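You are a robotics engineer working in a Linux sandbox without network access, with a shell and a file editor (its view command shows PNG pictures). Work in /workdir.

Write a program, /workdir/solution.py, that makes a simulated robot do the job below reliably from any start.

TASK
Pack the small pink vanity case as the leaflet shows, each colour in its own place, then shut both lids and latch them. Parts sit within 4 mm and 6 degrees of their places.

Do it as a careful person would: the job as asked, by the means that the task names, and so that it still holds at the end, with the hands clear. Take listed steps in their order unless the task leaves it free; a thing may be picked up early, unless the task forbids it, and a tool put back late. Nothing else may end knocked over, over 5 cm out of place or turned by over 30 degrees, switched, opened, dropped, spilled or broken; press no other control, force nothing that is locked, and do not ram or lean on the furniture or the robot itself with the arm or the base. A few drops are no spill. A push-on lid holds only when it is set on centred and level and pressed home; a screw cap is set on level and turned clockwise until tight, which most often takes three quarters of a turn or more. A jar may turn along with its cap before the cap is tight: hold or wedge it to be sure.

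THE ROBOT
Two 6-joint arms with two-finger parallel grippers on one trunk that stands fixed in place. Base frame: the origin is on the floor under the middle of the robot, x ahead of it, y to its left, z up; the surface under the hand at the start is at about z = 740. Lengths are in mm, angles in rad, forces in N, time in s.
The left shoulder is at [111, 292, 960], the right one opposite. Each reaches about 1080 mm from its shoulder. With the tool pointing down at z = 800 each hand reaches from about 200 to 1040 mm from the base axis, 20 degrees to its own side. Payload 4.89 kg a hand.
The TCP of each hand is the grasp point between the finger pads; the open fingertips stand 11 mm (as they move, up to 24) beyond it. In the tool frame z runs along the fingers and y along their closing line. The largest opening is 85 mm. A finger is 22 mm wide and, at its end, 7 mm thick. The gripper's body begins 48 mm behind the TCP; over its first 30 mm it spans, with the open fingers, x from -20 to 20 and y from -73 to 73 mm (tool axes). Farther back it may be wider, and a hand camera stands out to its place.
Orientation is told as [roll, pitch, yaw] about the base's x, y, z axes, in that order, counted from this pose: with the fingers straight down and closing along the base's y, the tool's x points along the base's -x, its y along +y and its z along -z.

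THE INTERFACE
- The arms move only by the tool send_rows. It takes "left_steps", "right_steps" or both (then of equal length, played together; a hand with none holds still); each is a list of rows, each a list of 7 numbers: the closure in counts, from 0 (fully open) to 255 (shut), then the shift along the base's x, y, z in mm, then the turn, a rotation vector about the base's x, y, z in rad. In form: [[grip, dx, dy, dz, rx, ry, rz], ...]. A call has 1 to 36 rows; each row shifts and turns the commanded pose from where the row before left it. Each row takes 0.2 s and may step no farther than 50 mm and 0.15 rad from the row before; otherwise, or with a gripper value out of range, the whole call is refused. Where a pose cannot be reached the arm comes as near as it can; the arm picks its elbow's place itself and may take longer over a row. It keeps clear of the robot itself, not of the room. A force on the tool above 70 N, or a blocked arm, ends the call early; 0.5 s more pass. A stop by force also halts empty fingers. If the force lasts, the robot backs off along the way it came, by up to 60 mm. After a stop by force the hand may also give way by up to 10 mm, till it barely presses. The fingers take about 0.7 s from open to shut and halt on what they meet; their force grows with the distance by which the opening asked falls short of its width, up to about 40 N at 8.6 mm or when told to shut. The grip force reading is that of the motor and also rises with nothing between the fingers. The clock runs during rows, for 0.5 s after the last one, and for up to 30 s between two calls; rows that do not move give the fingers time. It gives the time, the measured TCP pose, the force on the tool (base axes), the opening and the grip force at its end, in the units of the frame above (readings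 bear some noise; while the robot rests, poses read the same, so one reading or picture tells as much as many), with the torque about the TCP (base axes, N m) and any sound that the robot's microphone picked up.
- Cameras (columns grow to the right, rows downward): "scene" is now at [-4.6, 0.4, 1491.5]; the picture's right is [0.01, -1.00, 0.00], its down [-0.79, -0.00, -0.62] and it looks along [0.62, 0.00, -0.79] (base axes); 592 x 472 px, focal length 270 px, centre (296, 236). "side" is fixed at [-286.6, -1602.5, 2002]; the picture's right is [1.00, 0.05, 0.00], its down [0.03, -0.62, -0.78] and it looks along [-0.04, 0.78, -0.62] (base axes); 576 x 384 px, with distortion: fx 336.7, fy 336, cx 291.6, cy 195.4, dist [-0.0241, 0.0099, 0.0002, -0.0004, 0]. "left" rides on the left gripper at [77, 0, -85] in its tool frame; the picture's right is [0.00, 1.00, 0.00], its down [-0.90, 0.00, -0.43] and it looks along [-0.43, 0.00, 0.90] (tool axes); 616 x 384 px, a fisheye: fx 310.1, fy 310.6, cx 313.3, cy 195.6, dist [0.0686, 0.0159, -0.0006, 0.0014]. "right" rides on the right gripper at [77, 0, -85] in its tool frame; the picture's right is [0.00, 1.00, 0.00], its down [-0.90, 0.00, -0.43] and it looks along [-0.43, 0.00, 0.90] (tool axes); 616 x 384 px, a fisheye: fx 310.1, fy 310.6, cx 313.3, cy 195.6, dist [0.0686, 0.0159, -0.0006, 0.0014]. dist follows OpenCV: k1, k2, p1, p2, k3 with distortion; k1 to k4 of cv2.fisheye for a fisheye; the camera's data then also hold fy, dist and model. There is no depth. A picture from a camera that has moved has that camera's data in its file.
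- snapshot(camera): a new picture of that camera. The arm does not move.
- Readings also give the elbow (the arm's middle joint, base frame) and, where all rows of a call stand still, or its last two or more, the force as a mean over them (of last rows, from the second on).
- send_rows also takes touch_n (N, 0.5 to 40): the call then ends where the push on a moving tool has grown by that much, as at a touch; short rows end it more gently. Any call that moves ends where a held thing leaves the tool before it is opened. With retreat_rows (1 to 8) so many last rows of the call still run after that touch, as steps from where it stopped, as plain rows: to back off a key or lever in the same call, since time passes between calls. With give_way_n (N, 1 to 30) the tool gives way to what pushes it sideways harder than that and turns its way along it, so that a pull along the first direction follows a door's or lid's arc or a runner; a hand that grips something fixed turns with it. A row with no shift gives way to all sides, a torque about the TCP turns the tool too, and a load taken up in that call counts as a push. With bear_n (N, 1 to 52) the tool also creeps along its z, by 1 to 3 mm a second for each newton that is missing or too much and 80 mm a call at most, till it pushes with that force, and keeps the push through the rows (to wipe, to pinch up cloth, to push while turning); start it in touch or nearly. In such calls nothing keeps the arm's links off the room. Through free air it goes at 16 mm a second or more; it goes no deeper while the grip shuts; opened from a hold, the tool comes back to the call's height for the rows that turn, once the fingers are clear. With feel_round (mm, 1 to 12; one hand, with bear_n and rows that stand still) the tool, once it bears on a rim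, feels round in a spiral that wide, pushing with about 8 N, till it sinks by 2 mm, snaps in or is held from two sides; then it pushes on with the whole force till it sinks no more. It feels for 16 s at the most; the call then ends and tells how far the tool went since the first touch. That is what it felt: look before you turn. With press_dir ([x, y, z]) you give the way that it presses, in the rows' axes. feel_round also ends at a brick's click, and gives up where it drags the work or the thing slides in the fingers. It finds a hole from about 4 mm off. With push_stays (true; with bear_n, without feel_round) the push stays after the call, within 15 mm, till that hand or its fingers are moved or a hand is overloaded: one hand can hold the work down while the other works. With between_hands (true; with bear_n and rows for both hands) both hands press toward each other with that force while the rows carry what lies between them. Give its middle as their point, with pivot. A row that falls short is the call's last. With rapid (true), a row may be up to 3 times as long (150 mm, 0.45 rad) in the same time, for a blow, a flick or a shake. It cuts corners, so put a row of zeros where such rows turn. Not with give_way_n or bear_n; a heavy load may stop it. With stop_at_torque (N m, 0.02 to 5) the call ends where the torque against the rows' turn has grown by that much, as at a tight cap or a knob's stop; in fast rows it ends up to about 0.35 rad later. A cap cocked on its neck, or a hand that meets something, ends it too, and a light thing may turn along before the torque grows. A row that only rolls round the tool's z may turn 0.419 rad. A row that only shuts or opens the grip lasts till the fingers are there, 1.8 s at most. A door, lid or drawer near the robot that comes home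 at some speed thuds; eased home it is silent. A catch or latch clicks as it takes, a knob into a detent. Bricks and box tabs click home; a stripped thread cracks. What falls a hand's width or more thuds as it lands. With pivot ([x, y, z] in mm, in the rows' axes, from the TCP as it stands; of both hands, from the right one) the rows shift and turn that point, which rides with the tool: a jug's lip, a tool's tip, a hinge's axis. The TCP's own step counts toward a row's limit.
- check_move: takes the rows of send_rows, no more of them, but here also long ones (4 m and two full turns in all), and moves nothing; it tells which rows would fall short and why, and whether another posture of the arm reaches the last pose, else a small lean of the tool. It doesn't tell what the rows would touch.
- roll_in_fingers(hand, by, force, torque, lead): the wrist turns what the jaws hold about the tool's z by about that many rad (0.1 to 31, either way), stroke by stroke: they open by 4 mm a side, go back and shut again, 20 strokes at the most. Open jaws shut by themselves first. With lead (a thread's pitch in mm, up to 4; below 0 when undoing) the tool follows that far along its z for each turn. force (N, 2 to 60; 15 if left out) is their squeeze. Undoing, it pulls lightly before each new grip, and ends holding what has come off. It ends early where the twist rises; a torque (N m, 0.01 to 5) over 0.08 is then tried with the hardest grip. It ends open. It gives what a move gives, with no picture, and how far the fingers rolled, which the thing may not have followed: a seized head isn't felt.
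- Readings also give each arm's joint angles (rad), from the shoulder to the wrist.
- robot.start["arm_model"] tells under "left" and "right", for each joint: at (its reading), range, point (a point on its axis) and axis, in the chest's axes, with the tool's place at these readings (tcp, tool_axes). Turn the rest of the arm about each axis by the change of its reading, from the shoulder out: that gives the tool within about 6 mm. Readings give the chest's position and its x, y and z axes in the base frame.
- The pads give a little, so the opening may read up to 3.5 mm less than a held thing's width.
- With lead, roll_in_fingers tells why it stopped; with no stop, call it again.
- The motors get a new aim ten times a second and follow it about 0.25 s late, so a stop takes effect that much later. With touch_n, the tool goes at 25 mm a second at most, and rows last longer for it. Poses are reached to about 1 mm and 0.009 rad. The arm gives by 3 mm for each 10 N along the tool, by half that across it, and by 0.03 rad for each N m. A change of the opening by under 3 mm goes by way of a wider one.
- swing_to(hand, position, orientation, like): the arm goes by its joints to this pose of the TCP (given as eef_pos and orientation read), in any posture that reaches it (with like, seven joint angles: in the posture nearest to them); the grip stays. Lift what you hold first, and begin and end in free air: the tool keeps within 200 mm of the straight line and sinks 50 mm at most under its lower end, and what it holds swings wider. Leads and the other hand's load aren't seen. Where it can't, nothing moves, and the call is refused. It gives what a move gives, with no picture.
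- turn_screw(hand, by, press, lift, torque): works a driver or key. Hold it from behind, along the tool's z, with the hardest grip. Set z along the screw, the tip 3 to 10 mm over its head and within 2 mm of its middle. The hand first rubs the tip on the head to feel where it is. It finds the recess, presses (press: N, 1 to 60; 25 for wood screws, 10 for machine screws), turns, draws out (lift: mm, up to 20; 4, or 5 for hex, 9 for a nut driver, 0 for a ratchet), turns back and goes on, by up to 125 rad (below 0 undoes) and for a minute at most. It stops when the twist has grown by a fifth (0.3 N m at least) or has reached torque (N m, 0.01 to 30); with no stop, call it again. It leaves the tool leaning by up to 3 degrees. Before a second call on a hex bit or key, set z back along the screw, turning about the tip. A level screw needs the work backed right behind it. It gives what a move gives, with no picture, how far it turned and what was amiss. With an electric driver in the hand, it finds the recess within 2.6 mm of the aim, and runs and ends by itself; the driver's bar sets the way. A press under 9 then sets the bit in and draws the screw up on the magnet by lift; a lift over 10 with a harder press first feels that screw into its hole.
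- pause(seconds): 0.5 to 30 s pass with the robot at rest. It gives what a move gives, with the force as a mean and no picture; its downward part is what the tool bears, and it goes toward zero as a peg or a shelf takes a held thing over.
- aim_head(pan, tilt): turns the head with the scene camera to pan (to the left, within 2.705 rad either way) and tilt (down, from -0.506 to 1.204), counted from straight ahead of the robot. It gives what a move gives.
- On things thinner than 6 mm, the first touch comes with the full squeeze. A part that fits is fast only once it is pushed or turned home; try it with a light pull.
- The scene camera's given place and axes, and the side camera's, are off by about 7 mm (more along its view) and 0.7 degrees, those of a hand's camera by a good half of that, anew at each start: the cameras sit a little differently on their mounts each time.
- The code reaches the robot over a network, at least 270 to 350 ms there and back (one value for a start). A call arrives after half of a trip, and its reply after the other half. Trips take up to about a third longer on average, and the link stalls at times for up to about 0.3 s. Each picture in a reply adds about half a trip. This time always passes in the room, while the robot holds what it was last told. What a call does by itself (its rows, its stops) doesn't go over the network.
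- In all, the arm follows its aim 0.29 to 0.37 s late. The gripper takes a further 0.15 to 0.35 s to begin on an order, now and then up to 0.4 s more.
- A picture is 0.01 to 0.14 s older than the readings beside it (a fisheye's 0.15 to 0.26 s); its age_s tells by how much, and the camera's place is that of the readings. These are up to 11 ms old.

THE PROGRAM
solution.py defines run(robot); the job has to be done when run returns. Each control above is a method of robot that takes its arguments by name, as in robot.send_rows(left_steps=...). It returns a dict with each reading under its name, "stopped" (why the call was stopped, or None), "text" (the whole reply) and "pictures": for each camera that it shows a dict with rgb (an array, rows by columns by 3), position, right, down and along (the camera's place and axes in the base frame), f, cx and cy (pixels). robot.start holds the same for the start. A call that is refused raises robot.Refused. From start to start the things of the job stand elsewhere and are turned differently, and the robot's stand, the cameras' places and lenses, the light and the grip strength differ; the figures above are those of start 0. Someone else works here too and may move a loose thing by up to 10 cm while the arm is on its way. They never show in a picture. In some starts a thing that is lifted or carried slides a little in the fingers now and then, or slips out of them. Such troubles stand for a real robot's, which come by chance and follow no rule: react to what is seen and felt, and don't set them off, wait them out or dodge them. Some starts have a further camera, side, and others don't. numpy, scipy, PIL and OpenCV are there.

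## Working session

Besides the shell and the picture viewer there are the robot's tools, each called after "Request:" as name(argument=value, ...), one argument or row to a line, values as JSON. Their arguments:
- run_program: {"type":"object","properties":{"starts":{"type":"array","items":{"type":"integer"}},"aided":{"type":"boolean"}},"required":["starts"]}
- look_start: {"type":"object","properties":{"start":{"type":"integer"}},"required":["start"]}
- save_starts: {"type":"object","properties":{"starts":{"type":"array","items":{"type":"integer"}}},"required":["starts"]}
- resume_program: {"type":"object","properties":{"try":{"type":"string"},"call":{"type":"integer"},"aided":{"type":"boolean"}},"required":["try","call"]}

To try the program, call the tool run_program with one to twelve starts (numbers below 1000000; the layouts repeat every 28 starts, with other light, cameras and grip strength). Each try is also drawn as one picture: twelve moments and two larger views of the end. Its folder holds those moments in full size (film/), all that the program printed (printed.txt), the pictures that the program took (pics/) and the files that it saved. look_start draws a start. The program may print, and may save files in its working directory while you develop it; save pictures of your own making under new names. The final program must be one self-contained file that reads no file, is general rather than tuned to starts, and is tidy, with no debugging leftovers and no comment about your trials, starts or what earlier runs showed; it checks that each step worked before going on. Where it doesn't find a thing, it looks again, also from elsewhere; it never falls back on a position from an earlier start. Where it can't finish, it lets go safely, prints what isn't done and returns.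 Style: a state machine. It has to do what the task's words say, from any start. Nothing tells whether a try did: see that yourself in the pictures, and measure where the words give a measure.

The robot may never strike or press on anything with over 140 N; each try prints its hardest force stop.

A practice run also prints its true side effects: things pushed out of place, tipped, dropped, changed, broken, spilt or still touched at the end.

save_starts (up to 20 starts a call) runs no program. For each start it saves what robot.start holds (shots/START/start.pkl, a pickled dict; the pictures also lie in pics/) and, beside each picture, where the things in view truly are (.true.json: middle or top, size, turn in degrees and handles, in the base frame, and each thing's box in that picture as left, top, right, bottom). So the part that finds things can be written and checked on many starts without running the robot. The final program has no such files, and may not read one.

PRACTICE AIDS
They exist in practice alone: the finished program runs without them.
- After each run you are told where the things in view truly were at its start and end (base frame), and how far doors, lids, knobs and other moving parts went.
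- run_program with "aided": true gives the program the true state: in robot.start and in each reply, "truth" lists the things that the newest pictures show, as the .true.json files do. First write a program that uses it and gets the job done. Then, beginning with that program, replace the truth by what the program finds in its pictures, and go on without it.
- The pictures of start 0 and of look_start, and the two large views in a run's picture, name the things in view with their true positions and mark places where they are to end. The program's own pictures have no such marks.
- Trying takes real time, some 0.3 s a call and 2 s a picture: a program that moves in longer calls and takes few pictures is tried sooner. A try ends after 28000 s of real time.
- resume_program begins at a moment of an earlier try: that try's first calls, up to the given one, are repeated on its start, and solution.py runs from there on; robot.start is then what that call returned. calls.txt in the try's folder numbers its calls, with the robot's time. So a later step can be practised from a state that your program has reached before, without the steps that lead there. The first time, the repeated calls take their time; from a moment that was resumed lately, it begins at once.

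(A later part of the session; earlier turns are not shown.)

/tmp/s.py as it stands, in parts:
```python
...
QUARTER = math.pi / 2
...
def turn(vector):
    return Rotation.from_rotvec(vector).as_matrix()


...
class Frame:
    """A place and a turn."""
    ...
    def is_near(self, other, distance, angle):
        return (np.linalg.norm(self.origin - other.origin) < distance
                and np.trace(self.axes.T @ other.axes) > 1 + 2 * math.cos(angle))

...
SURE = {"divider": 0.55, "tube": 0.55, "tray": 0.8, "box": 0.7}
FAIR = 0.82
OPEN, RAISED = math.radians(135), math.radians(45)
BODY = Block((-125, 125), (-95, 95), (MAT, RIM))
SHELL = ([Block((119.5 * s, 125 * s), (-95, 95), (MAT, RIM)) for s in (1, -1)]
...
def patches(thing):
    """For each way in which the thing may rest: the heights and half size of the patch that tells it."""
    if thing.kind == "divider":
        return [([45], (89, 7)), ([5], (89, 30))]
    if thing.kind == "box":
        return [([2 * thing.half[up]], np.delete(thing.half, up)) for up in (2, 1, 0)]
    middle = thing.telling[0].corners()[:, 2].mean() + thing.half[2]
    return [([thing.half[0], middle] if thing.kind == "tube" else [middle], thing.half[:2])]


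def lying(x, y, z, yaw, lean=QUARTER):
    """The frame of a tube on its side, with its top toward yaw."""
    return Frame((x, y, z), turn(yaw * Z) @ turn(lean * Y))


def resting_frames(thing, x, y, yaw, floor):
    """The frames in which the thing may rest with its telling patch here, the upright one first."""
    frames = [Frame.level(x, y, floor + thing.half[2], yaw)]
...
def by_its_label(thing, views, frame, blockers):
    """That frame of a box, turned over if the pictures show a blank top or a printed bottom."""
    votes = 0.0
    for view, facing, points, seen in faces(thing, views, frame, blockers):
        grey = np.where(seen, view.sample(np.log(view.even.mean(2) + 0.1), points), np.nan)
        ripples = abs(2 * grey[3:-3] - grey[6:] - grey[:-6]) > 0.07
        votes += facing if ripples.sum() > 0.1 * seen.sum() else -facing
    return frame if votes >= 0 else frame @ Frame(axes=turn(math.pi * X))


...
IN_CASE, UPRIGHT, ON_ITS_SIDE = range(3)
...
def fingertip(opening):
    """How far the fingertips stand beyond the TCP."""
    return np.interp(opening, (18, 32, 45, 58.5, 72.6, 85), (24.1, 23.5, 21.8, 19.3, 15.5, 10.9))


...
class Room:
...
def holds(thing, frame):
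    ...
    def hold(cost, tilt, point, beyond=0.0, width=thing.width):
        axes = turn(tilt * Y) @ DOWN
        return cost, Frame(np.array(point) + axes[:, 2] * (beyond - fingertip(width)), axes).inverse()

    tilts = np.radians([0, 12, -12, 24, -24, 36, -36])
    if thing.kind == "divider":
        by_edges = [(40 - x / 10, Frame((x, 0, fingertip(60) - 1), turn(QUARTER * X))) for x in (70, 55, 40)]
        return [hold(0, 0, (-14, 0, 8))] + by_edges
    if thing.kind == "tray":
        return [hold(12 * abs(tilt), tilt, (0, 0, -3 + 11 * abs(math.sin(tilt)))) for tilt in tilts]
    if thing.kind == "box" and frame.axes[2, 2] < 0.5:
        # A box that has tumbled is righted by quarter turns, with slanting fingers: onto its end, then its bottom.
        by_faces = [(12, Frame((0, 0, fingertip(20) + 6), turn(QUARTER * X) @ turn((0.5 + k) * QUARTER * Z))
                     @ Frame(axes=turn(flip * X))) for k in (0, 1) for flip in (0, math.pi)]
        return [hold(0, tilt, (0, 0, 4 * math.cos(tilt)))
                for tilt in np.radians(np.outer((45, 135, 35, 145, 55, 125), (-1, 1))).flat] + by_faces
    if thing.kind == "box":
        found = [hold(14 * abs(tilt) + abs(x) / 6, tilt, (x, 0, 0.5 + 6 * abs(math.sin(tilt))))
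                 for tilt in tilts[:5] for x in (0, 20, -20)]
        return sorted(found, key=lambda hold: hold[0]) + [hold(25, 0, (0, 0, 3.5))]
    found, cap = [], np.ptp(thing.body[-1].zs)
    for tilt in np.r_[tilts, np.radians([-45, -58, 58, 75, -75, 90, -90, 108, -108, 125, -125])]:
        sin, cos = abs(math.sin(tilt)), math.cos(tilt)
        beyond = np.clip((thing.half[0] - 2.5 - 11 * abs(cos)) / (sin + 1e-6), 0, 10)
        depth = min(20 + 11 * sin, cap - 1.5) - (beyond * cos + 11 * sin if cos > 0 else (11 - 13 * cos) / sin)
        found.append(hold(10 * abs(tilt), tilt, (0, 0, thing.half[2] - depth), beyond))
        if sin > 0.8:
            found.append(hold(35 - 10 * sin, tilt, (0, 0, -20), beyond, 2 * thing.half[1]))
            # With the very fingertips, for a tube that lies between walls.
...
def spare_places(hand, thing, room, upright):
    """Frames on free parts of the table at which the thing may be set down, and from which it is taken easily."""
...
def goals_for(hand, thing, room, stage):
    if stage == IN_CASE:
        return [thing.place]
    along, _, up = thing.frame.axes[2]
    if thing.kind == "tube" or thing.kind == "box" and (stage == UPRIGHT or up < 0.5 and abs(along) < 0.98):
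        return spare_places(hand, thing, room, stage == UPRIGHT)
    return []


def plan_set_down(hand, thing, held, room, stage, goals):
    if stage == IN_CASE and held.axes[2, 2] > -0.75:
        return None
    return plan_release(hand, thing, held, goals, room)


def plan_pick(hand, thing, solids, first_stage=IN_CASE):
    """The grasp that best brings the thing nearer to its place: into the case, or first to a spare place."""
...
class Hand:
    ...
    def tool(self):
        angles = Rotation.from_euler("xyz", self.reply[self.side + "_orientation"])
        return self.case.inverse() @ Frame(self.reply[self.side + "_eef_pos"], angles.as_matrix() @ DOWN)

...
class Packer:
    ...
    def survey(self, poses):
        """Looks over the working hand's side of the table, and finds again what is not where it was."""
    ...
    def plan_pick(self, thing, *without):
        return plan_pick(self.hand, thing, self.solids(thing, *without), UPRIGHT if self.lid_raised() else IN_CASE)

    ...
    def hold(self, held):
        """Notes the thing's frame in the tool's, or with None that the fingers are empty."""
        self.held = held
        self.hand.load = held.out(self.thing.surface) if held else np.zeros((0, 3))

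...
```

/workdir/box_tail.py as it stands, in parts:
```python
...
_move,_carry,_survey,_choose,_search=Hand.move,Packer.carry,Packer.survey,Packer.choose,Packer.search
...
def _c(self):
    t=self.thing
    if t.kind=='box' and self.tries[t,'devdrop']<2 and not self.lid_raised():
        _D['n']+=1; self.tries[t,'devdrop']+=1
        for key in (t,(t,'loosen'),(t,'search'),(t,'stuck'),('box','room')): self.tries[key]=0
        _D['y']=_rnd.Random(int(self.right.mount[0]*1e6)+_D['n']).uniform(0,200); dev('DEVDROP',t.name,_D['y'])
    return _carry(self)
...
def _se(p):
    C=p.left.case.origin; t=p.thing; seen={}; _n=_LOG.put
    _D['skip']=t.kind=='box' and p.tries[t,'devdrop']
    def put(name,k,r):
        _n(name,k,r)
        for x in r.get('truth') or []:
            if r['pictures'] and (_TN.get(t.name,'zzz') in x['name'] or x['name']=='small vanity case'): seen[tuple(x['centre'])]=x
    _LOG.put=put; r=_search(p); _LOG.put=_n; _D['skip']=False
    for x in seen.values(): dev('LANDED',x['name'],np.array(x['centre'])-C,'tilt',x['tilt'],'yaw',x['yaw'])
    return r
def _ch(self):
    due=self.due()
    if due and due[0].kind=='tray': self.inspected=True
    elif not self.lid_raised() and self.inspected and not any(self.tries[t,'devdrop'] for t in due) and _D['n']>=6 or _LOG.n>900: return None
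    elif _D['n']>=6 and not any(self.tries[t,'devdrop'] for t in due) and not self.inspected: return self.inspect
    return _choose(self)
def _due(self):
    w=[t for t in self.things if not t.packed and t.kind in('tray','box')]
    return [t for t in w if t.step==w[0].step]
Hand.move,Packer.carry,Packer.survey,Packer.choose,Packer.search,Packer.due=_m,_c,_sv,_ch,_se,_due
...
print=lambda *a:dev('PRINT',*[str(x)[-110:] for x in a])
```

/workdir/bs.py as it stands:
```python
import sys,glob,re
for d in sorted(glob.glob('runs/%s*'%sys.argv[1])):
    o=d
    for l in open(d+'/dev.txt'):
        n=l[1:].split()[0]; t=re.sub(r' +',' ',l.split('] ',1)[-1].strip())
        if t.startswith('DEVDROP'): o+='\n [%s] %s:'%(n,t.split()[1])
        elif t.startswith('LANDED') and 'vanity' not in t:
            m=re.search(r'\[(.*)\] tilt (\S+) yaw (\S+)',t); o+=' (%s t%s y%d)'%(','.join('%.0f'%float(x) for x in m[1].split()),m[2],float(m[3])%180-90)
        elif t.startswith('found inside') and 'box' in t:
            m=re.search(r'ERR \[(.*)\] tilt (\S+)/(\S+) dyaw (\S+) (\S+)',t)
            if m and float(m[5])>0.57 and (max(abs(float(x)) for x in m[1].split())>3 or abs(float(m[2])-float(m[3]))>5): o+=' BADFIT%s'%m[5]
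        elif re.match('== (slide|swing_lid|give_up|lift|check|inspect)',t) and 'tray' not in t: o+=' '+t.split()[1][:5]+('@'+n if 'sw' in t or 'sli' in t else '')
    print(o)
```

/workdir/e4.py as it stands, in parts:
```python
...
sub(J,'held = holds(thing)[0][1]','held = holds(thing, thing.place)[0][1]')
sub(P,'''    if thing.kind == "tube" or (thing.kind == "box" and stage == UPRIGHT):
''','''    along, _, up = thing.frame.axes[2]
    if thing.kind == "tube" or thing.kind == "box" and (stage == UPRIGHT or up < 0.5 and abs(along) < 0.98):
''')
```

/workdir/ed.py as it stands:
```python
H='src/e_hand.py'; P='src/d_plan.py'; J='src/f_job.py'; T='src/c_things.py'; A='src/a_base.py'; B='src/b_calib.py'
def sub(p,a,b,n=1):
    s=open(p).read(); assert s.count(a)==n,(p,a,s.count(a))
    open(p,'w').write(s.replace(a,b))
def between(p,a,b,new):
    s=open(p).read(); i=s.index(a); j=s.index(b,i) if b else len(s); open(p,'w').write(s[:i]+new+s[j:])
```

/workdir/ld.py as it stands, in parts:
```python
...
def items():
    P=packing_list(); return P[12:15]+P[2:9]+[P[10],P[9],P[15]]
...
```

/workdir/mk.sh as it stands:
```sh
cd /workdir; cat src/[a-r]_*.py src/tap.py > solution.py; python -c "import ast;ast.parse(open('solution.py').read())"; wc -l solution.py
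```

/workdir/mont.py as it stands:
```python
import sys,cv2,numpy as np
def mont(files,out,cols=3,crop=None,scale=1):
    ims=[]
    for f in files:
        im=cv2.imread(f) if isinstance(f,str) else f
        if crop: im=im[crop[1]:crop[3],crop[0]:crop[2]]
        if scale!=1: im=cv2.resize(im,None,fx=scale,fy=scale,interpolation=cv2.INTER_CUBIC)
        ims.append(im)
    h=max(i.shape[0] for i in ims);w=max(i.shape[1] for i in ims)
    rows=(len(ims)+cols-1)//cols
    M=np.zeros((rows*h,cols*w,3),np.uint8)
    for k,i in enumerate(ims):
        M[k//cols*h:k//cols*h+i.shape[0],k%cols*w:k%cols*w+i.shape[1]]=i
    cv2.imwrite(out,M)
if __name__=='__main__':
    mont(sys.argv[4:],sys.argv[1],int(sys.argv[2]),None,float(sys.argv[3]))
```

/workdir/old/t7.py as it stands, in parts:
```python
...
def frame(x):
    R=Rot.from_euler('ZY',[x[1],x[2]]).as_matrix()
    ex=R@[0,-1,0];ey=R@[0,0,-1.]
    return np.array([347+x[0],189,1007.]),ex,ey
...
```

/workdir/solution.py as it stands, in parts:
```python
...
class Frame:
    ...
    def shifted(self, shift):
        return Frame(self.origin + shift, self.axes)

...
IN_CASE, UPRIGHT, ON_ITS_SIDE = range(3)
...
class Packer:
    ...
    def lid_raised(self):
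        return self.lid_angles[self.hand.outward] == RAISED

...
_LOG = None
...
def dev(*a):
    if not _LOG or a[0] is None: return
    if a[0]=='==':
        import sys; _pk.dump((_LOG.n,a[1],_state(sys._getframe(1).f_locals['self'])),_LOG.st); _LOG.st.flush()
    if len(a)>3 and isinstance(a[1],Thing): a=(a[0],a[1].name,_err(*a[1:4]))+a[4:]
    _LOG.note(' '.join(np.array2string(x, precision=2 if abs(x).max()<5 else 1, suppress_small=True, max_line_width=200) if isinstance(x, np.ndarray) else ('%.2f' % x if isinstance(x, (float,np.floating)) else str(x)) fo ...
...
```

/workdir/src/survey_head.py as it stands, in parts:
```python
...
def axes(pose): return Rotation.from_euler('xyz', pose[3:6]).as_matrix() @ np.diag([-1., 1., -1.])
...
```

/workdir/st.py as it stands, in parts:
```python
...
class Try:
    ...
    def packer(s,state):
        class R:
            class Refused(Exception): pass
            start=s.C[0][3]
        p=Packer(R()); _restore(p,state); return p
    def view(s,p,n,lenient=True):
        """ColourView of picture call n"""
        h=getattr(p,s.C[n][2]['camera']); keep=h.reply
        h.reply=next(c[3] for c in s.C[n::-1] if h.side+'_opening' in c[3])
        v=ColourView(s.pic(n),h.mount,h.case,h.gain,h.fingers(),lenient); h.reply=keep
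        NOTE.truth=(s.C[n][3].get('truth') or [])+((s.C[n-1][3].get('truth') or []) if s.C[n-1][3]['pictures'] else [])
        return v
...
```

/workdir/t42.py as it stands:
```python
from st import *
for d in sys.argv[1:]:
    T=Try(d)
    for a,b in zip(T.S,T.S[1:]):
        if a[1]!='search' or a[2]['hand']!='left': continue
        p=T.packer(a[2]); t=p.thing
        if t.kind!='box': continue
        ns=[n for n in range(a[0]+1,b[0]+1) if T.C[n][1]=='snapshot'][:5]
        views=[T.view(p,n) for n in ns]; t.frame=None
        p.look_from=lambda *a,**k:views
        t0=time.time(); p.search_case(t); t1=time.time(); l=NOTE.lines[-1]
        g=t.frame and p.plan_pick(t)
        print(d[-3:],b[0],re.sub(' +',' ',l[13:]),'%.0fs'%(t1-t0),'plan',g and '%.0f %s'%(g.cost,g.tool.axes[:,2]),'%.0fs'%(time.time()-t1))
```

```bash
cd /workdir && export OMP_NUM_THREADS=1 OPENBLAS_NUM_THREADS=1; cat > e5.py <<'E'
from ed import *
between(P,'''    if thing.kind == "box" and frame.axes[2, 2] < 0.5:''','''    found, cap = [], np.ptp''','''    if thing.kind == "box":
        found = [hold(14 * abs(tilt) + abs(x) / 6, tilt, (x, 0, 0.5 + 6 * abs(math.sin(tilt))))
                 for tilt in tilts[:5] for x in (0, 20, -20)]
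        found = sorted(found, key=lambda hold: hold[0]) + [hold(25, 0, (x, 0, 3.5)) for x in (0, 16, -16)]
        if frame.axes[2, 2] > 0.5:
            return found
        # A box that has tumbled is righted by quarter turns of slanting fingers: onto its end, then onto its bottom.
        slants = np.radians(np.outer((45, 135, 35, 145, 55, 125), (-1, 1)))
        by_faces = [(12, Frame((0, 0, fingertip(20) + 6), turn(slant * Y) @ turn(side * QUARTER * X)))
                    for slant in slants[0] for side in (1, -1)]
        return ([hold(0, slant, (0, 0, 4 * math.cos(slant))) for slant in slants.flat] + by_faces
                + [(30 + cost, held @ TURNED_OVER) for cost, held in found])
''')
between(P,'''    along, _, up = thing.frame.axes[2]''','''def plan_set_down''','''    if thing.kind == "tube" or (thing.kind == "box" and stage == UPRIGHT):
        return spare_places(hand, thing, room, stage == UPRIGHT)
    if thing.kind == "box" and thing.frame.axes[2, 2] <= 0.5:
        on_its_top = [frame @ TURNED_OVER for frame in spare_places(hand, thing, room, True)]
        return spare_places(hand, thing, room, False) + on_its_top
    return []


''')
sub(T,'frame @ Frame(axes=turn(math.pi * X))\n','frame @ TURNED_OVER\n')
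sub(T,'FAIR = 0.82\n','FAIR = 0.82\nTURNED_OVER = Frame(axes=turn(math.pi * X))\n')
E
PYTHONPATH=. python e5.py && python fin.py /tmp/s.py && cat > t43.py <<'E'
from st import *
for d in sys.argv[1:]:
    T=Try(d); o=[]
    for a,b in zip(T.S,T.S[1:]):
        if a[1] not in('search','calibrate') or a[2]['hand']!='left': continue
        p=T.packer(b[2]); ns=[n for n in range(a[0]+1,b[0]+1) if T.C[n][1]=='snapshot']
        if a[1]=='calibrate': ns=ns[6:13]; ts=[t for t in p.things if t.kind=='box']; p.hand=p.left
        elif '050' in d and len(ns)>=12 and p.thing.kind=='box': ns=ns[5:12]; ts=[p.thing]
        else: continue
        views=[T.view(p,n,False) for n in ns]; old={t:(t.frame,t.score) for t in ts}
        for t in (ts if a[1]=='search' else p.things): t.frame=None
        if a[1]=='calibrate': p.loose=lambda:ts
        p.look_from=lambda *a,**k:views
        t0=time.time(); p.survey(None)
        for t in ts:
            same=t.frame and old[t][0] and t.frame.is_near(old[t][0],1,0.02)
            o.append('%s %.2f'%(t.name[:2],t.score) if same else 'CHANGED %d %s %s up %s %.2f (was %s %.2f)'%(b[0],t.name,t.frame and t.frame.origin,t.frame and t.frame.axes[2],t.score,old[t][0] and old[t][0].origin,old[t][1]))
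            if not same and t.frame: g=p.plan_pick(t); o.append('plan %s\n'%(g and '%.0f %s'%(g.cost,g.tool.axes[:,2])))
        o.append('%.0fs'%(time.time()-t0))
    print(d[-3:],' '.join(o))
E
(python t43.py runs/048_start14* runs/050_start100 > o1.txt 2>&1 &  python t43.py runs/048_start15* runs/050_start10[1-7] runs/038_start13[0-5] > o2.txt 2>&1; wait); cat o1.txt o2.txt;  python t42.py runs/050_start10{5,7} | grep "tilt 1[5-7]"
```

```text
unused: []
undefined: set()
1820 lines
143 gr 0.71 le 0.85 li 0.70 wh 0.80 2s
144 gr 0.75 le 0.82 li 0.82 wh 0.88 2s
145 gr 0.71 le 0.67 li 0.68 wh 0.79 6s
146 gr 0.79 le 0.85 li 0.72 wh 0.87 2s
147 gr 0.79 le 0.91 li 0.87 wh 0.85 2s
148 gr 0.51 le 0.65 li 0.68 wh 0.90 8s
149 gr 0.82 le 0.80 li 0.71 wh 0.84 2s
100 gr 0.76 le 0.87 li 0.85 wh 0.88 2s CHANGED 318 lilac box [200.32  81.75 789.84] up [-1.    0.03 -0.02] 0.27 (was None 0.23) plan None
 3s le 0.80 1s le 0.85 1s li 0.25 3s CHANGED 572 lilac box [194.19  72.31 768.59] up [ 0.03 -1.   -0.03] 0.33 (was [198.66  65.46 755.54] 0.26) plan None
 3s CHANGED 618 lilac box [196.84  43.69 765.55] up [0.03 1.   0.03] 0.49 (was [193.36  12.85 753.65] 0.37) plan None
 3s CHANGED 654 lilac box [196.01  43.48 766.09] up [0.03 1.   0.01] 0.53 (was [192.9   13.35 754.36] 0.37) plan None
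 3s CHANGED 690 lilac box [196.38  43.41 765.79] up [0.03 1.   0.02] 0.54 (was [193.43  12.57 753.64] 0.38) plan None
 3s
150 gr 0.60 le 0.73 li 0.79 wh 0.87 4s
151 gr 0.57 CHANGED 44 lemon box [  0.34 265.89 756.04] up [-0.   -0.01  1.  ] 0.56 (was [  0.35 265.89 756.02] 0.56) plan 23 [ 0.    0.01 -1.  ]
 li 0.60 wh 0.74 9s
152 gr 0.79 le 0.80 li 0.73 wh 0.86 2s
153 gr 0.66 le 0.84 li 0.76 wh 0.85 4s
154 gr 0.83 le 0.89 li 0.75 wh 0.88 2s
101 gr 0.82 le 0.81 li 0.78 wh 0.90 2s
102 gr 0.75 le 0.68 li 0.81 wh 0.87 4s
103 gr 0.76 le 0.80 li 0.72 wh 0.87 2s le 0.75 1s le 0.78 1s wh 0.88 1s
104 gr 0.55 le 0.81 li 0.79 wh 0.92 4s
105 gr 0.62 le 0.80 CHANGED 44 lilac box [110.15 263.55 755.6 ] up [-0.    0.01  1.  ] 0.68 (was [110.14 263.55 755.61] 0.68) plan 22 [-0.41 -0.01 -0.91]
 wh 0.89 6s
106 gr 0.71 le 0.81 li 0.75 wh 0.90 2s CHANGED 248 white box [-191.04  -45.49  770.02] up [-0.05  0.98 -0.17] 0.48 (was [-180.29  -53.35  743.66] 0.41) plan None
 3s
107 gr 0.71 le 0.73 li 0.62 wh 0.87 4s
130 gr 0.78 le 0.81 li 0.83 wh 0.91 2s
131 gr 0.73 le 0.81 li 0.70 wh 0.87 2s
132 gr 0.48 le 0.67 li 0.67 wh 0.83 8s
133 gr 0.63 le 0.86 li 0.73 wh 0.92 3s
134 gr 0.70 le 0.81 li 0.73 wh 0.86 2s
135 gr 0.71 le 0.63 li 0.62 wh 0.85 6s
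105 298 lilac box at [ 54.6 63.5 852.6] ERR [-0.4 0.5 0.6] tilt 155.8/155 dyaw -0.0 0.90 5s plan 92 [ 0.    0.41 -0.91] 1s
105 324 lilac box at [-38.5 49.2 848. ] ERR [0.5 0.2 1. ] tilt 173.6/174 dyaw 0.2 0.87 4s plan 107 [-0.1  -0.04 -0.99] 1s
107 151 green box at [ 71.2 40.4 852.6] ERR [ 0.2 -0.6 0.6] tilt 168.5/169 dyaw -0.7 0.82 4s plan 56 [-0.36  0.21 -0.91] 1s
107 177 green box at [ 64.2 42.3 842.7] ERR [ 0.2 -0.7 0.7] tilt 178.3/180 dyaw -0.0 0.82 4s plan 111 [ 0.02 -0.02 -1.  ] 1s
107 250 lemon box at [ 44.8 70. 862.3] ERR [-0.2 -0. 0.3] tilt 175.8/176 dyaw 0.1 0.87 4s plan 52 [-0.57 -0.06 -0.82] 1s
107 276 lemon box at [ 45.5 69.2 862.3] ERR [ 0.5 -0.8 0.3] tilt 175.9/176 dyaw 0.3 0.87 4s plan 52 [-0.57 -0.05 -0.82] 1s
```

```bash
cd /workdir && python - <<'E'
s=open('box_tail.py').read()
s=s.replace("if t.kind=='box' and self.tries[t,'devdrop']<2 and not self.lid_raised():","if t.kind=='box' and self.tries[t,'devdrop']<1 and t not in _FK and not self.lid_raised():")
s=s.replace("uniform(0,200)","uniform(140,215)")
s=s.replace("_D['skip']=t.kind=='box' and p.tries[t,'devdrop']","_D['skip']=t.kind=='box' and p.tries[t,'devdrop'] and t not in _FK")
i=s.index("def _ch(self)"); j=s.index("def _due")
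s=s[:i]+'''_FK={}; _gf=goals_for
def goals_for(hand,t,room,stage):
    if _FK.get(t)=='side' and stage<=UPRIGHT:
        if abs(t.frame.axes[2,0])<0.9 or stage==IN_CASE: return []
        return [f.shifted(16*Z)@Frame(axes=turn(QUARTER*X)) for f in _gf(hand,t,room,stage)]
    return _gf(hand,t,room,stage)
def _ch(self):
    due=self.due()
    if due and due[0].kind=='tray': self.inspected=True
    elif not due and self.inspected or _LOG.n>900: return None
    for t,mode in _FK.items():
        if t.frame and (mode=='top' and t.frame.axes[2,2]>0.9 or mode=='side' and abs(t.frame.axes[2,1])>0.9):
            _FK[t]='done'; self.thing=t; self.tries[t]=0; dev('DEVDROP',t.name,mode); return self.search
    r=_choose(self); t=self.thing
    if r==self.approach and t.kind=='box' and t not in _FK and len(_FK)<2:
        _FK[t]=('top','side')[len(_FK)]; t.frame=t.frame@TURNED_OVER; dev('DEVDROP',t.name,'fake'); return self.choose
    return r
'''+s[j:]
s=s.replace("    return [t for t in w if t.step==w[0].step]","    return [t for t in w if t in _FK] or [t for t in w if t.step==w[0].step]")
open('flip_tail.py','w').write(s)
E
sh mk.sh && cat flip_tail.py >> solution.py && python -c "import ast;ast.parse(open('solution.py').read())"
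```

```text
1925 solution.py
```

Request:
run_program(
  starts=[101,102,104,105,106,107],
  aided=true,
)

```text
start 101: the program ran to its end; ended at 520 s after 285 calls; force stops 0; side effects: none; picture: runs/051_start101/film.png
truly, at the start (base frame, mm): case divider middle [546.0, -367.0, 776.0], turned -90.0 degrees; case divider middle [584.0, -367.0, 776.0], turned -90.0 degrees; matte lip colour middle [482.0, 474.0, 776.0], turned -99.0 degrees; matte lip colour middle [387.0, 347.0, 782.0], turned 134.0 degrees; matte lip colour middle [309.0, 447.0, 751.0], turned 174.0 degrees; matte lip colour middle [646.0, 224.0, 751.0], turned -90.0 degrees; nail lacquer middle [246.0, 217.0, 776.0], turned 44.0 degrees; nail lacquer middle [421.0, 470.0, 776.0], turned 157.0 degrees; nail lacquer middle [399.0, 287.0, 782.0], turned 103.0 degrees; skin tint middle [633.0, 313.0, 776.0], turned -170.0 degrees; skin tint middle [290.0, 97.0, 782.0], turned 2.0 degrees; small lift-out tray middle [395.0, -404.0, 766.0], turned -98.0 degrees; wispy lash box middle [595.0, 431.0, 754.0], turned 38.0 degrees; cotton pad box middle [513.0, 322.0, 756.0], turned 103.0 degrees; brow palette middle [457.0, 197.0, 756.0], turned -173.0 degrees; hoop earring box middle [365.0, 174.0, 756.0], turned 75.0 degrees
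truly, at the end (base frame, mm): case divider middle [546.0, -367.0, 776.0], turned -90.0 degrees; case divider middle [584.0, -367.0, 776.0], turned -90.0 degrees; matte lip colour middle [482.0, 474.0, 776.0], turned -99.0 degrees; matte lip colour middle [387.0, 347.0, 782.0], turned 134.0 degrees; matte lip colour middle [309.0, 447.0, 751.0], turned 174.0 degrees; matte lip colour middle [646.0, 224.0, 751.0], turned -90.0 degrees; nail lacquer middle [246.0, 217.0, 776.0], turned 44.0 degrees; nail lacquer middle [421.0, 470.0, 776.0], turned 157.0 degrees; nail lacquer middle [399.0, 287.0, 782.0], turned 103.0 degrees; skin tint middle [633.0, 313.0, 776.0], turned -170.0 degrees; skin tint middle [290.0, 97.0, 782.0], turned 2.0 degrees; small lift-out tray middle [435.0, -45.0, 849.0], turned 90.0 degrees; wispy lash box middle [648.0, 444.0, 750.0], turned 90.0 degrees; cotton pad box middle [513.0, 322.0, 756.0], turned 103.0 degrees; brow palette middle [457.0, 197.0, 756.0], turned -173.0 degrees; hoop earring box middle [365.0, 174.0, 756.0], turned 75.0 degrees

start 102: the program ran to its end; ended at 521 s after 290 calls; force stops 0; side effects: none; picture: runs/051_start102/film.png
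truly, at the start (base frame, mm): case divider middle [696.0, -367.0, 776.0], turned -90.0 degrees; case divider middle [734.0, -367.0, 776.0], turned -90.0 degrees; matte lip colour middle [402.0, 301.0, 776.0], turned -106.0 degrees; matte lip colour middle [436.0, 89.0, 782.0], turned 148.0 degrees; matte lip colour middle [597.0, 289.0, 782.0], turned -88.0 degrees; matte lip colour middle [665.0, 192.0, 782.0], turned 99.0 degrees; nail lacquer middle [398.0, 234.0, 776.0], turned 156.0 degrees; nail lacquer middle [617.0, 469.0, 776.0], turned 48.0 degrees; nail lacquer middle [588.0, 160.0, 782.0], turned 13.0 degrees; skin tint middle [545.0, 469.0, 776.0], turned 48.0 degrees; skin tint middle [455.0, 314.0, 782.0], turned 70.0 degrees; small lift-out tray middle [513.0, -391.0, 766.0], turned 23.0 degrees; wispy lash box middle [753.0, 418.0, 755.0], turned 175.0 degrees; cotton pad box middle [693.0, 296.0, 756.0], turned -90.0 degrees; brow palette middle [848.0, 254.0, 750.0], turned -100.0 degrees; hoop earring box middle [534.0, 286.0, 756.0], turned -82.0 degrees
truly, at the end (base frame, mm): case divider middle [696.0, -367.0, 776.0], turned -90.0 degrees; case divider middle [734.0, -367.0, 776.0], turned -90.0 degrees; matte lip colour middle [402.0, 301.0, 776.0], turned -106.0 degrees; matte lip colour middle [436.0, 89.0, 782.0], turned 148.0 degrees; matte lip colour middle [597.0, 289.0, 782.0], turned -88.0 degrees; matte lip colour middle [665.0, 192.0, 782.0], turned 99.0 degrees; nail lacquer middle [398.0, 234.0, 776.0], turned 156.0 degrees; nail lacquer middle [617.0, 469.0, 776.0], turned 48.0 degrees; nail lacquer middle [588.0, 160.0, 782.0], turned 13.0 degrees; skin tint middle [545.0, 469.0, 776.0], turned 48.0 degrees; skin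 tint middle [455.0, 314.0, 782.0], turned 70.0 degrees; small lift-out tray middle [583.0, -44.0, 849.0], turned 90.0 degrees; wispy lash box middle [753.0, 418.0, 755.0], turned 175.0 degrees; cotton pad box middle [731.0, 295.0, 756.0], turned -90.0 degrees; brow palette middle [848.0, 254.0, 750.0], turned -100.0 degrees; hoop earring box middle [534.0, 286.0, 756.0], turned -82.0 degrees
truly, parts that move: vanity case plain lid turns from 0 (shut) to 135 (open) degrees: 135 at the start, 135 to 135 on the way, 135 at the end; vanity case handle lid turns from 0 (shut) to 135 (open) degrees: 135 at the start, 135 to 135 on the way, 135 at the end; vanity case front latch turns from 0 (shut) to 120 (open) degrees: 120 at the start, 120 to 120 on the way, 120 at the end

start 104: the program ran to its end; ended at 675 s after 382 calls; force stops 0; side effects: none; picture: runs/051_start104/film.png
truly, at the start (base frame, mm): case divider middle [746.0, -367.0, 776.0], turned -90.0 degrees; case divider middle [784.0, -367.0, 776.0], turned -90.0 degrees; matte lip colour middle [450.0, 281.0, 776.0], turned -153.0 degrees; matte lip colour middle [673.0, 473.0, 776.0], turned -166.0 degrees; matte lip colour middle [740.0, 195.0, 782.0], turned 157.0 degrees; matte lip colour middle [616.0, 309.0, 782.0], turned -148.0 degrees; nail lacquer middle [791.0, 66.0, 782.0], turned 29.0 degrees; nail lacquer middle [881.0, 298.0, 776.0], turned 68.0 degrees; nail lacquer middle [553.0, 196.0, 782.0], turned 34.0 degrees; skin tint middle [554.0, 497.0, 776.0], turned -25.0 degrees; skin tint middle [671.0, 375.0, 782.0], turned -130.0 degrees; small lift-out tray middle [593.0, -413.0, 766.0], turned -7.0 degrees; wispy lash box middle [486.0, 375.0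, 756.0], turned -151.0 degrees; cotton pad box middle [800.0, 272.0, 756.0], turned -169.0 degrees; brow palette middle [653.0, 206.0, 756.0], turned 50.0 degrees; hoop earring box middle [479.0, 109.0, 756.0], turned 180.0 degrees
truly, at the end (base frame, mm): case divider middle [746.0, -367.0, 776.0], turned -90.0 degrees; case divider middle [784.0, -367.0, 776.0], turned -90.0 degrees; matte lip colour middle [450.0, 281.0, 776.0], turned -153.0 degrees; matte lip colour middle [673.0, 473.0, 776.0], turned -166.0 degrees; matte lip colour middle [740.0, 195.0, 782.0], turned 157.0 degrees; matte lip colour middle [616.0, 309.0, 782.0], turned -148.0 degrees; nail lacquer middle [791.0, 66.0, 782.0], turned 29.0 degrees; nail lacquer middle [881.0, 298.0, 776.0], turned 68.0 degrees; nail lacquer middle [553.0, 196.0, 782.0], turned 34.0 degrees; skin tint middle [554.0, 497.0, 776.0], turned -25.0 degrees; skin tint middle [671.0, 375.0, 782.0], turned -130.0 degrees; small lift-out tray middle [632.0, -46.0, 849.0], turned 90.0 degrees; wispy lash box middle [690.0, -3.0, 842.0], turned 90.0 degrees; cotton pad box middle [800.0, 272.0, 756.0], turned -169.0 degrees; brow palette middle [846.0, 444.0, 750.0], turned 90.0 degrees; hoop earring box middle [479.0, 109.0, 756.0], turned 180.0 degrees

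start 105: the program ran to its end; ended at 538 s after 282 calls; force stops 0; side effects: none; picture: runs/051_start105/film.png
truly, at the start (base frame, mm): case divider middle [646.0, -467.0, 776.0], turned -90.0 degrees; case divider middle [684.0, -467.0, 776.0], turned -90.0 degrees; matte lip colour middle [433.0, 303.0, 782.0], turned 28.0 degrees; matte lip colour middle [472.0, 346.0, 776.0], turned -176.0 degrees; matte lip colour middle [433.0, 129.0, 782.0], turned -88.0 degrees; matte lip colour middle [372.0, -50.0, 782.0], turned 48.0 degrees; nail lacquer middle [778.0, 342.0, 776.0], turned 65.0 degrees; nail lacquer middle [496.0, 409.0, 776.0], turned -139.0 degrees; nail lacquer middle [488.0, 197.0, 782.0], turned 129.0 degrees; skin tint middle [359.0, 350.0, 776.0], turned -147.0 degrees; skin tint middle [579.0, 258.0, 782.0], turned -94.0 degrees; small lift-out tray middle [516.0, -450.0, 766.0], turned -176.0 degrees; wispy lash box middle [521.0, 95.0, 756.0], turned -92.0 degrees; cotton pad box middle [643.0, 196.0, 756.0], turned -90.0 degrees; brow palette middle [643.0, 119.0, 756.0], turned -90.0 degrees; hoop earring box middle [809.0, 175.0, 750.0], turned -55.0 degrees
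truly, at the end (base frame, mm): case divider middle [646.0, -467.0, 776.0], turned -90.0 degrees; case divider middle [684.0, -467.0, 776.0], turned -90.0 degrees; matte lip colour middle [433.0, 303.0, 782.0], turned 28.0 degrees; matte lip colour middle [472.0, 346.0, 776.0], turned -176.0 degrees; matte lip colour middle [433.0, 129.0, 782.0], turned -88.0 degrees; matte lip colour middle [372.0, -50.0, 782.0], turned 48.0 degrees; nail lacquer middle [778.0, 342.0, 776.0], turned 65.0 degrees; nail lacquer middle [496.0, 409.0, 776.0], turned -139.0 degrees; nail lacquer middle [488.0, 197.0, 782.0], turned 129.0 degrees; skin tint middle [359.0, 350.0, 776.0], turned -147.0 degrees; skin tint middle [579.0, 258.0, 782.0], turned -94.0 degrees; small lift-out tray middle [533.0, -146.0, 849.0], turned -90.0 degrees; wispy lash box middle [521.0, 95.0, 756.0], turned -92.0 degrees; cotton pad box middle [643.0, 196.0, 756.0], turned -90.0 degrees; brow palette middle [643.0, 119.0, 756.0], turned -90.0 degrees; hoop earring box middle [642.0, 380.0, 750.0], turned 90.0 degrees

start 106: the program ran to its end; ended at 552 s after 297 calls; force stops 0; side effects: none; picture: runs/051_start106/film.png
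truly, at the start (base frame, mm): case divider middle [696.0, -267.0, 776.0], turned -90.0 degrees; case divider middle [734.0, -267.0, 776.0], turned -90.0 degrees; matte lip colour middle [415.0, 122.0, 782.0], turned 3.0 degrees; matte lip colour middle [452.0, 296.0, 782.0], turned -91.0 degrees; matte lip colour middle [621.0, 445.0, 782.0], turned -100.0 degrees; matte lip colour middle [503.0, 592.0, 776.0], turned -131.0 degrees; nail lacquer middle [800.0, 367.0, 776.0], turned 170.0 degrees; nail lacquer middle [382.0, 179.0, 776.0], turned -119.0 degrees; nail lacquer middle [432.0, 440.0, 782.0], turned 103.0 degrees; skin tint middle [453.0, 368.0, 782.0], turned 29.0 degrees; skin tint middle [439.0, 568.0, 776.0], turned 30.0 degrees; small lift-out tray middle [541.0, -316.0, 766.0], turned 162.0 degrees; wispy lash box middle [738.0, 502.0, 756.0], turned -121.0 degrees; cotton pad box middle [693.0, 396.0, 756.0], turned -90.0 degrees; brow palette middle [683.0, 285.0, 756.0], turned 15.0 degrees; hoop earring box middle [569.0, 290.0, 756.0], turned 95.0 degrees
truly, at the end (base frame, mm): case divider middle [696.0, -267.0, 776.0], turned -90.0 degrees; case divider middle [734.0, -267.0, 776.0], turned -90.0 degrees; matte lip colour middle [415.0, 122.0, 782.0], turned 3.0 degrees; matte lip colour middle [452.0, 296.0, 782.0], turned -91.0 degrees; matte lip colour middle [621.0, 445.0, 782.0], turned -100.0 degrees; matte lip colour middle [503.0, 592.0, 776.0], turned -131.0 degrees; nail lacquer middle [800.0, 367.0, 776.0], turned 170.0 degrees; nail lacquer middle [382.0, 179.0, 776.0], turned -119.0 degrees; nail lacquer middle [432.0, 440.0, 782.0], turned 103.0 degrees; skin tint middle [453.0, 368.0, 782.0], turned 29.0 degrees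; skin tint middle [439.0, 568.0, 776.0], turned 30.0 degrees; small lift-out tray middle [583.0, 56.0, 849.0], turned -90.0 degrees; wispy lash box middle [738.0, 502.0, 756.0], turned -121.0 degrees; cotton pad box middle [587.0, 546.0, 750.0], turned -90.0 degrees; brow palette middle [683.0, 285.0, 756.0], turned 15.0 degrees; hoop earring box middle [569.0, 290.0, 756.0], turned 95.0 degrees

start 107: the program ran to its end; ended at 907 s after 508 calls; force stops 0; side effects: none; picture: runs/051_start107/film.png
truly, at the start (base frame, mm): case divider middle [546.0, -367.0, 776.0], turned -90.0 degrees; case divider middle [584.0, -367.0, 776.0], turned -90.0 degrees; matte lip colour middle [319.0, 468.0, 776.0], turned 136.0 degrees; matte lip colour middle [353.0, 185.0, 782.0], turned 2.0 degrees; matte lip colour middle [473.0, 364.0, 782.0], turned 175.0 degrees; matte lip colour middle [549.0, 352.0, 782.0], turned -131.0 degrees; nail lacquer middle [460.0, 457.0, 776.0], turned -39.0 degrees; nail lacquer middle [268.0, 152.0, 782.0], turned -59.0 degrees; nail lacquer middle [585.0, 151.0, 782.0], turned 148.0 degrees; skin tint middle [573.0, 445.0, 776.0], turned -176.0 degrees; skin tint middle [392.0, 474.0, 776.0], turned -64.0 degrees; small lift-out tray middle [381.0, -446.0, 766.0], turned -76.0 degrees; wispy lash box middle [647.0, 319.0, 753.0], turned 91.0 degrees; cotton pad box middle [543.0, 296.0, 756.0], turned -90.0 degrees; brow palette middle [543.0, 219.0, 756.0], turned -90.0 degrees; hoop earring box middle [426.0, 258.0, 756.0], turned 126.0 degrees
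truly, at the end (base frame, mm): case divider middle [546.0, -367.0, 776.0], turned -90.0 degrees; case divider middle [584.0, -367.0, 776.0], turned -90.0 degrees; matte lip colour middle [319.0, 468.0, 776.0], turned 136.0 degrees; matte lip colour middle [353.0, 185.0, 782.0], turned 2.0 degrees; matte lip colour middle [473.0, 364.0, 782.0], turned 175.0 degrees; matte lip colour middle [549.0, 352.0, 782.0], turned -131.0 degrees; nail lacquer middle [460.0, 457.0, 776.0], turned -39.0 degrees; nail lacquer middle [268.0, 152.0, 782.0], turned -59.0 degrees; nail lacquer middle [585.0, 151.0, 782.0], turned 148.0 degrees; skin tint middle [573.0, 445.0, 776.0], turned -176.0 degrees; skin tint middle [392.0, 474.0, 776.0], turned -64.0 degrees; small lift-out tray middle [434.0, -45.0, 849.0], turned 90.0 degrees; wispy lash box middle [491.0, -2.0, 842.0], turned 90.0 degrees; cotton pad box middle [543.0, 296.0, 756.0], turned -90.0 degrees; brow palette middle [543.0, 219.0, 756.0], turned -90.0 degrees; hoop earring box middle [372.0, 295.0, 756.0], turned 90.0 degrees
```

```bash
cd /workdir && python bs.py 051; for s in 101 106; do awk -F'[][ ]' '$2>=100' runs/051_start$s/dev.txt | grep "hover\|grip\|held\|seat \[\|DEVDROP\|DROPPED\|give_up\|found" | sed 's/  */ /g' | cut -c1-140 | head -28; echo; done
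```

```text
runs/051_start101
 [102] green: lift lift lift lift lift lift lift lift lift lift give_
runs/051_start102
 [101] white: lift lift lift lift lift lift lift lift lift lift give_
runs/051_start104
 [102] green: lift lift (217,569,750 t0 y45)
 [158] green: (217,569,750 t0 y45) lift check
 [201] lilac: lift lift lift lift lift lift lift lift lift lift give_
runs/051_start105
 [100] lemon: lift lift lift lift lift lift lift lift lift lift give_
runs/051_start106
 [101] white: lift lift lift lift lift lift lift lift lift lift give_
runs/051_start107
 [100] green: lift lift lift lift lift lift lift lift lift lift (248,421,750 t0 y0)
 [288] green: (248,421,750 t0 y0) lift check
 [329] lemon: lift lift lift lift lift lift lift lift lift lift give_
[102 163] DEVDROP green box fake
[106 169] hover green box at [160.9 475.8 751.3] ERR [-1.1 -0.2 -2.7] tilt 175.2/4 dyaw 0.2 0.80 [-1.12 0.21 -2.66]
[108 178] grip 50.50 [-0.69 0.06 -0.92]
[114 184] held green box at [214.2 490.7 873.1] ERR [-0.8 0.7 -1.9] tilt 179.9/0 dyaw 0.0 [-0.62 -0. 1.57] 0.00 50.50
[118 197] seat [0. 0. 0.] [-0.4 -0.97 -1.15]
[125 206] hover green box at [214.7 488.2 748. ] ERR [-0.3 -0.8 -2. ] tilt 179.0/0 dyaw -0.6 0.70 [-0.27 -1.82 -1.98]
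[127 215] grip 50.80 [0.03 0.24 0.87]
[133 220] held green box at [215.1 490.5 875.6] ERR [ 0.1 0.5 -0.4] tilt 180.0/0 dyaw 0.0 [-0.34 0. 0.64] 0.02 50.80
[135 230] seat [0. 0. 0.] [-0.88 0.63 -0.7 ]
[142 239] hover green box at [213.4 489.7 748.8] ERR [-0.6 -0.3 -1.2] tilt 178.9/0 dyaw -0.4 0.73 [-1.63 -0.29 -1.23]
[144 248] grip 50.90 [ 0.93 1.04 -0.23]
[150 253] held green box at [214.5 490.1 874. ] ERR [ 0.5 0.1 -1. ] tilt 179.7/0 dyaw -0.0 [0.25 0. 1.19] 0.01 50.90
[154 266] seat [0. 0. 0.] [-0.19 0.53 -0.62]
[161 275] hover green box at [213.3 489.4 748.4] ERR [-0.7 -0.6 -1.6] tilt 179.7/0 dyaw -0.5 0.71 [-1.74 -0.6 -1.59]
[163 285] grip 50.70 [-1.17 -0.46 0.57]
[169 290] held green box at [214.4 489.6 874.1] ERR [ 0.4 0.6 -0.9] tilt 179.9/0 dyaw -0.0 [0.31 0. 1.12] 0.00 50.70
[172 301] seat [0. 0. 0.] [ 1.28 -0.14 -0.77]
[179 310] hover green box at [215. 488.9 748.4] ERR [ 0. -0.1 -1.6] tilt 178.6/0 dyaw -0.0 0.71 [ 0.02 -1.12 -1.56]
[181 319] grip 51.10 [-0.27 0.34 -0.83]
[187 324] held green box at [214.3 490.4 873.8] ERR [ 0.3 0.4 -0.2] tilt 179.9/0 dyaw -0.0 [-0.32 0. 0.45] 0.01 51.10
[190 336] seat [0. 0. 0.] [ 0.39 0.36 -0.54]
[197 345] hover green box at [214.7 489.3 748.1] ERR [-0.3 -0.7 -1.9] tilt 179.6/0 dyaw -0.4 0.70 [-0.33 -0.72 -1.9 ]
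[199 354] grip 50.70 [-1.07 -0.36 0.37]
[205 359] held green box at [212.7 490. 874.7] ERR [-0.3 1. -0.3] tilt 179.8/0 dyaw -0.0 [-0.26 0. 0.46] 0.03 50.70
[209 372] seat [0. 0. 0.] [-0.21 -0.98 -0.41]
[216 381] hover green box at [212.9 488.8 746.8] ERR [-2.1 -0.2 -3.2] tilt 178.5/0 dyaw -0.4 0.70 [-2.09 -1.19 -3.2 ]
[218 390] grip 50.80 [ 0.83 -0.26 0.07]
[224 395] held green box at [215.1 490.6 874.8] ERR [ 0.1 0.6 -0.2] tilt 179.8/0 dyaw -0.0 [-0.16 0. 0.79] 0.01 50.80

[101 169] DEVDROP white box fake
[105 174] hover white box at [110.2 341.2 755.7] ERR [ 0.2 0.2 -0.3] tilt 179.0/0 dyaw 0.1 0.80 [ 0.29 0.15 -0.08]
[107 183] grip 50.70 [-0.51 -1.5 1.12]
[113 189] held white box at [ 2.3 490.7 875. ] ERR [-0.7 -0.3 0. ] tilt 179.7/0 dyaw 0.1 [-0.19 0. -0.01] 0.02 50.70
[116 201] seat [0. 0. 0.] [-1.06 -0.04 0.14]
[123 211] hover white box at [ 3. 490.1 749.3] ERR [-1. 0.1 -0.7] tilt 179.6/0 dyaw 0.2 0.80 [-2.03 0.09 -0.7 ]
[125 220] grip 50.70 [ 0.79 -0.72 -0.03]
[131 225] held white box at [ 3.6 490.2 872.9] ERR [ 0.6 0.2 -0.1] tilt 179.7/0 dyaw 0.0 [0.51 0. 0.76] 0.01 50.70
[134 237] seat [0. 0. 0.] [-0.02 0.7 0.11]
[141 247] hover white box at [ 2.4 491.3 748.9] ERR [-1.6 0.3 -1.1] tilt 178.9/0 dyaw 0.2 0.80 [-2.57 1.29 -1.11]
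[143 257] grip 50.80 [ 0.69 -0.12 -0.73]
[149 262] held white box at [ 3.2 491. 876.9] ERR [0.2 0. 1.9] tilt 175.0/0 dyaw -0.0 [2.47 0. 0.27] -88.11 50.80
[154 266] held white box at [ 40.6 560.6 876.5] ERR [-0.4 -0.4 1.5] tilt 179.9/5 dyaw 0.1 [0.14 0. 0.1 ] -0.00 50.80
[157 278] seat [0. 0. 0.] [0.3 0.2 5.5]
[164 287] hover white box at [ 38.9 560.6 749.8] ERR [-1.1 0.6 -0.2] tilt 179.5/0 dyaw 0.3 0.80 [-1.13 0.58 -0.2 ]
[166 296] grip 50.60 [ 1.64 -0.79 -0.43]
[172 302] held white box at [ 4.7 490.7 874.2] ERR [ 0.7 -0.3 0.2] tilt 179.9/0 dyaw 0.1 [0.22 0. 0.23] -0.04 50.60
[176 315] seat [0. 0. 0.] [-1.12 -1.23 -0.01]
[183 324] hover white box at [ 1.9 489.2 749.3] ERR [-1.1 0.2 -0.7] tilt 178.7/0 dyaw 0.3 0.80 [-3.14 -0.79 -0.68]
[185 334] grip 51.10 [-0.11 1.28 0.77]
[191 339] held white box at [ 4.5 490.2 873.9] ERR [ 1.5 -0.8 -0.1] tilt 179.9/0 dyaw 0.1 [0.72 0. 1.03] 0.03 51.10
[194 351] seat [0. 0. 0.] [ 0.05 -0.05 -0.12]
[201 360] hover white box at [ 2.4 490.3 749.2] ERR [-0.6 0.3 -0.8] tilt 179.0/0 dyaw -0.0 0.80 [-2.55 0.34 -0.83]
[203 370] grip 50.70 [-0.81 0.28 -1.83]
[209 375] held white box at [ 3.8 489. 872.9] ERR [ 0.8 0. -0.1] tilt 179.8/0 dyaw 0.1 [0.55 0. 1.07] 0.03 50.70
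[213 388] seat [0. 0. 0.] [ 0.38 1.65 -0.17]
[220 398] hover white box at [ 3.2 491.9 749.7] ERR [-0.8 -0.1 -0.3] tilt 179.9/0 dyaw 0.0 0.80 [-1.78 1.91 -0.33]
[222 408] grip 50.60 [-0.41 0.98 0.57]
```

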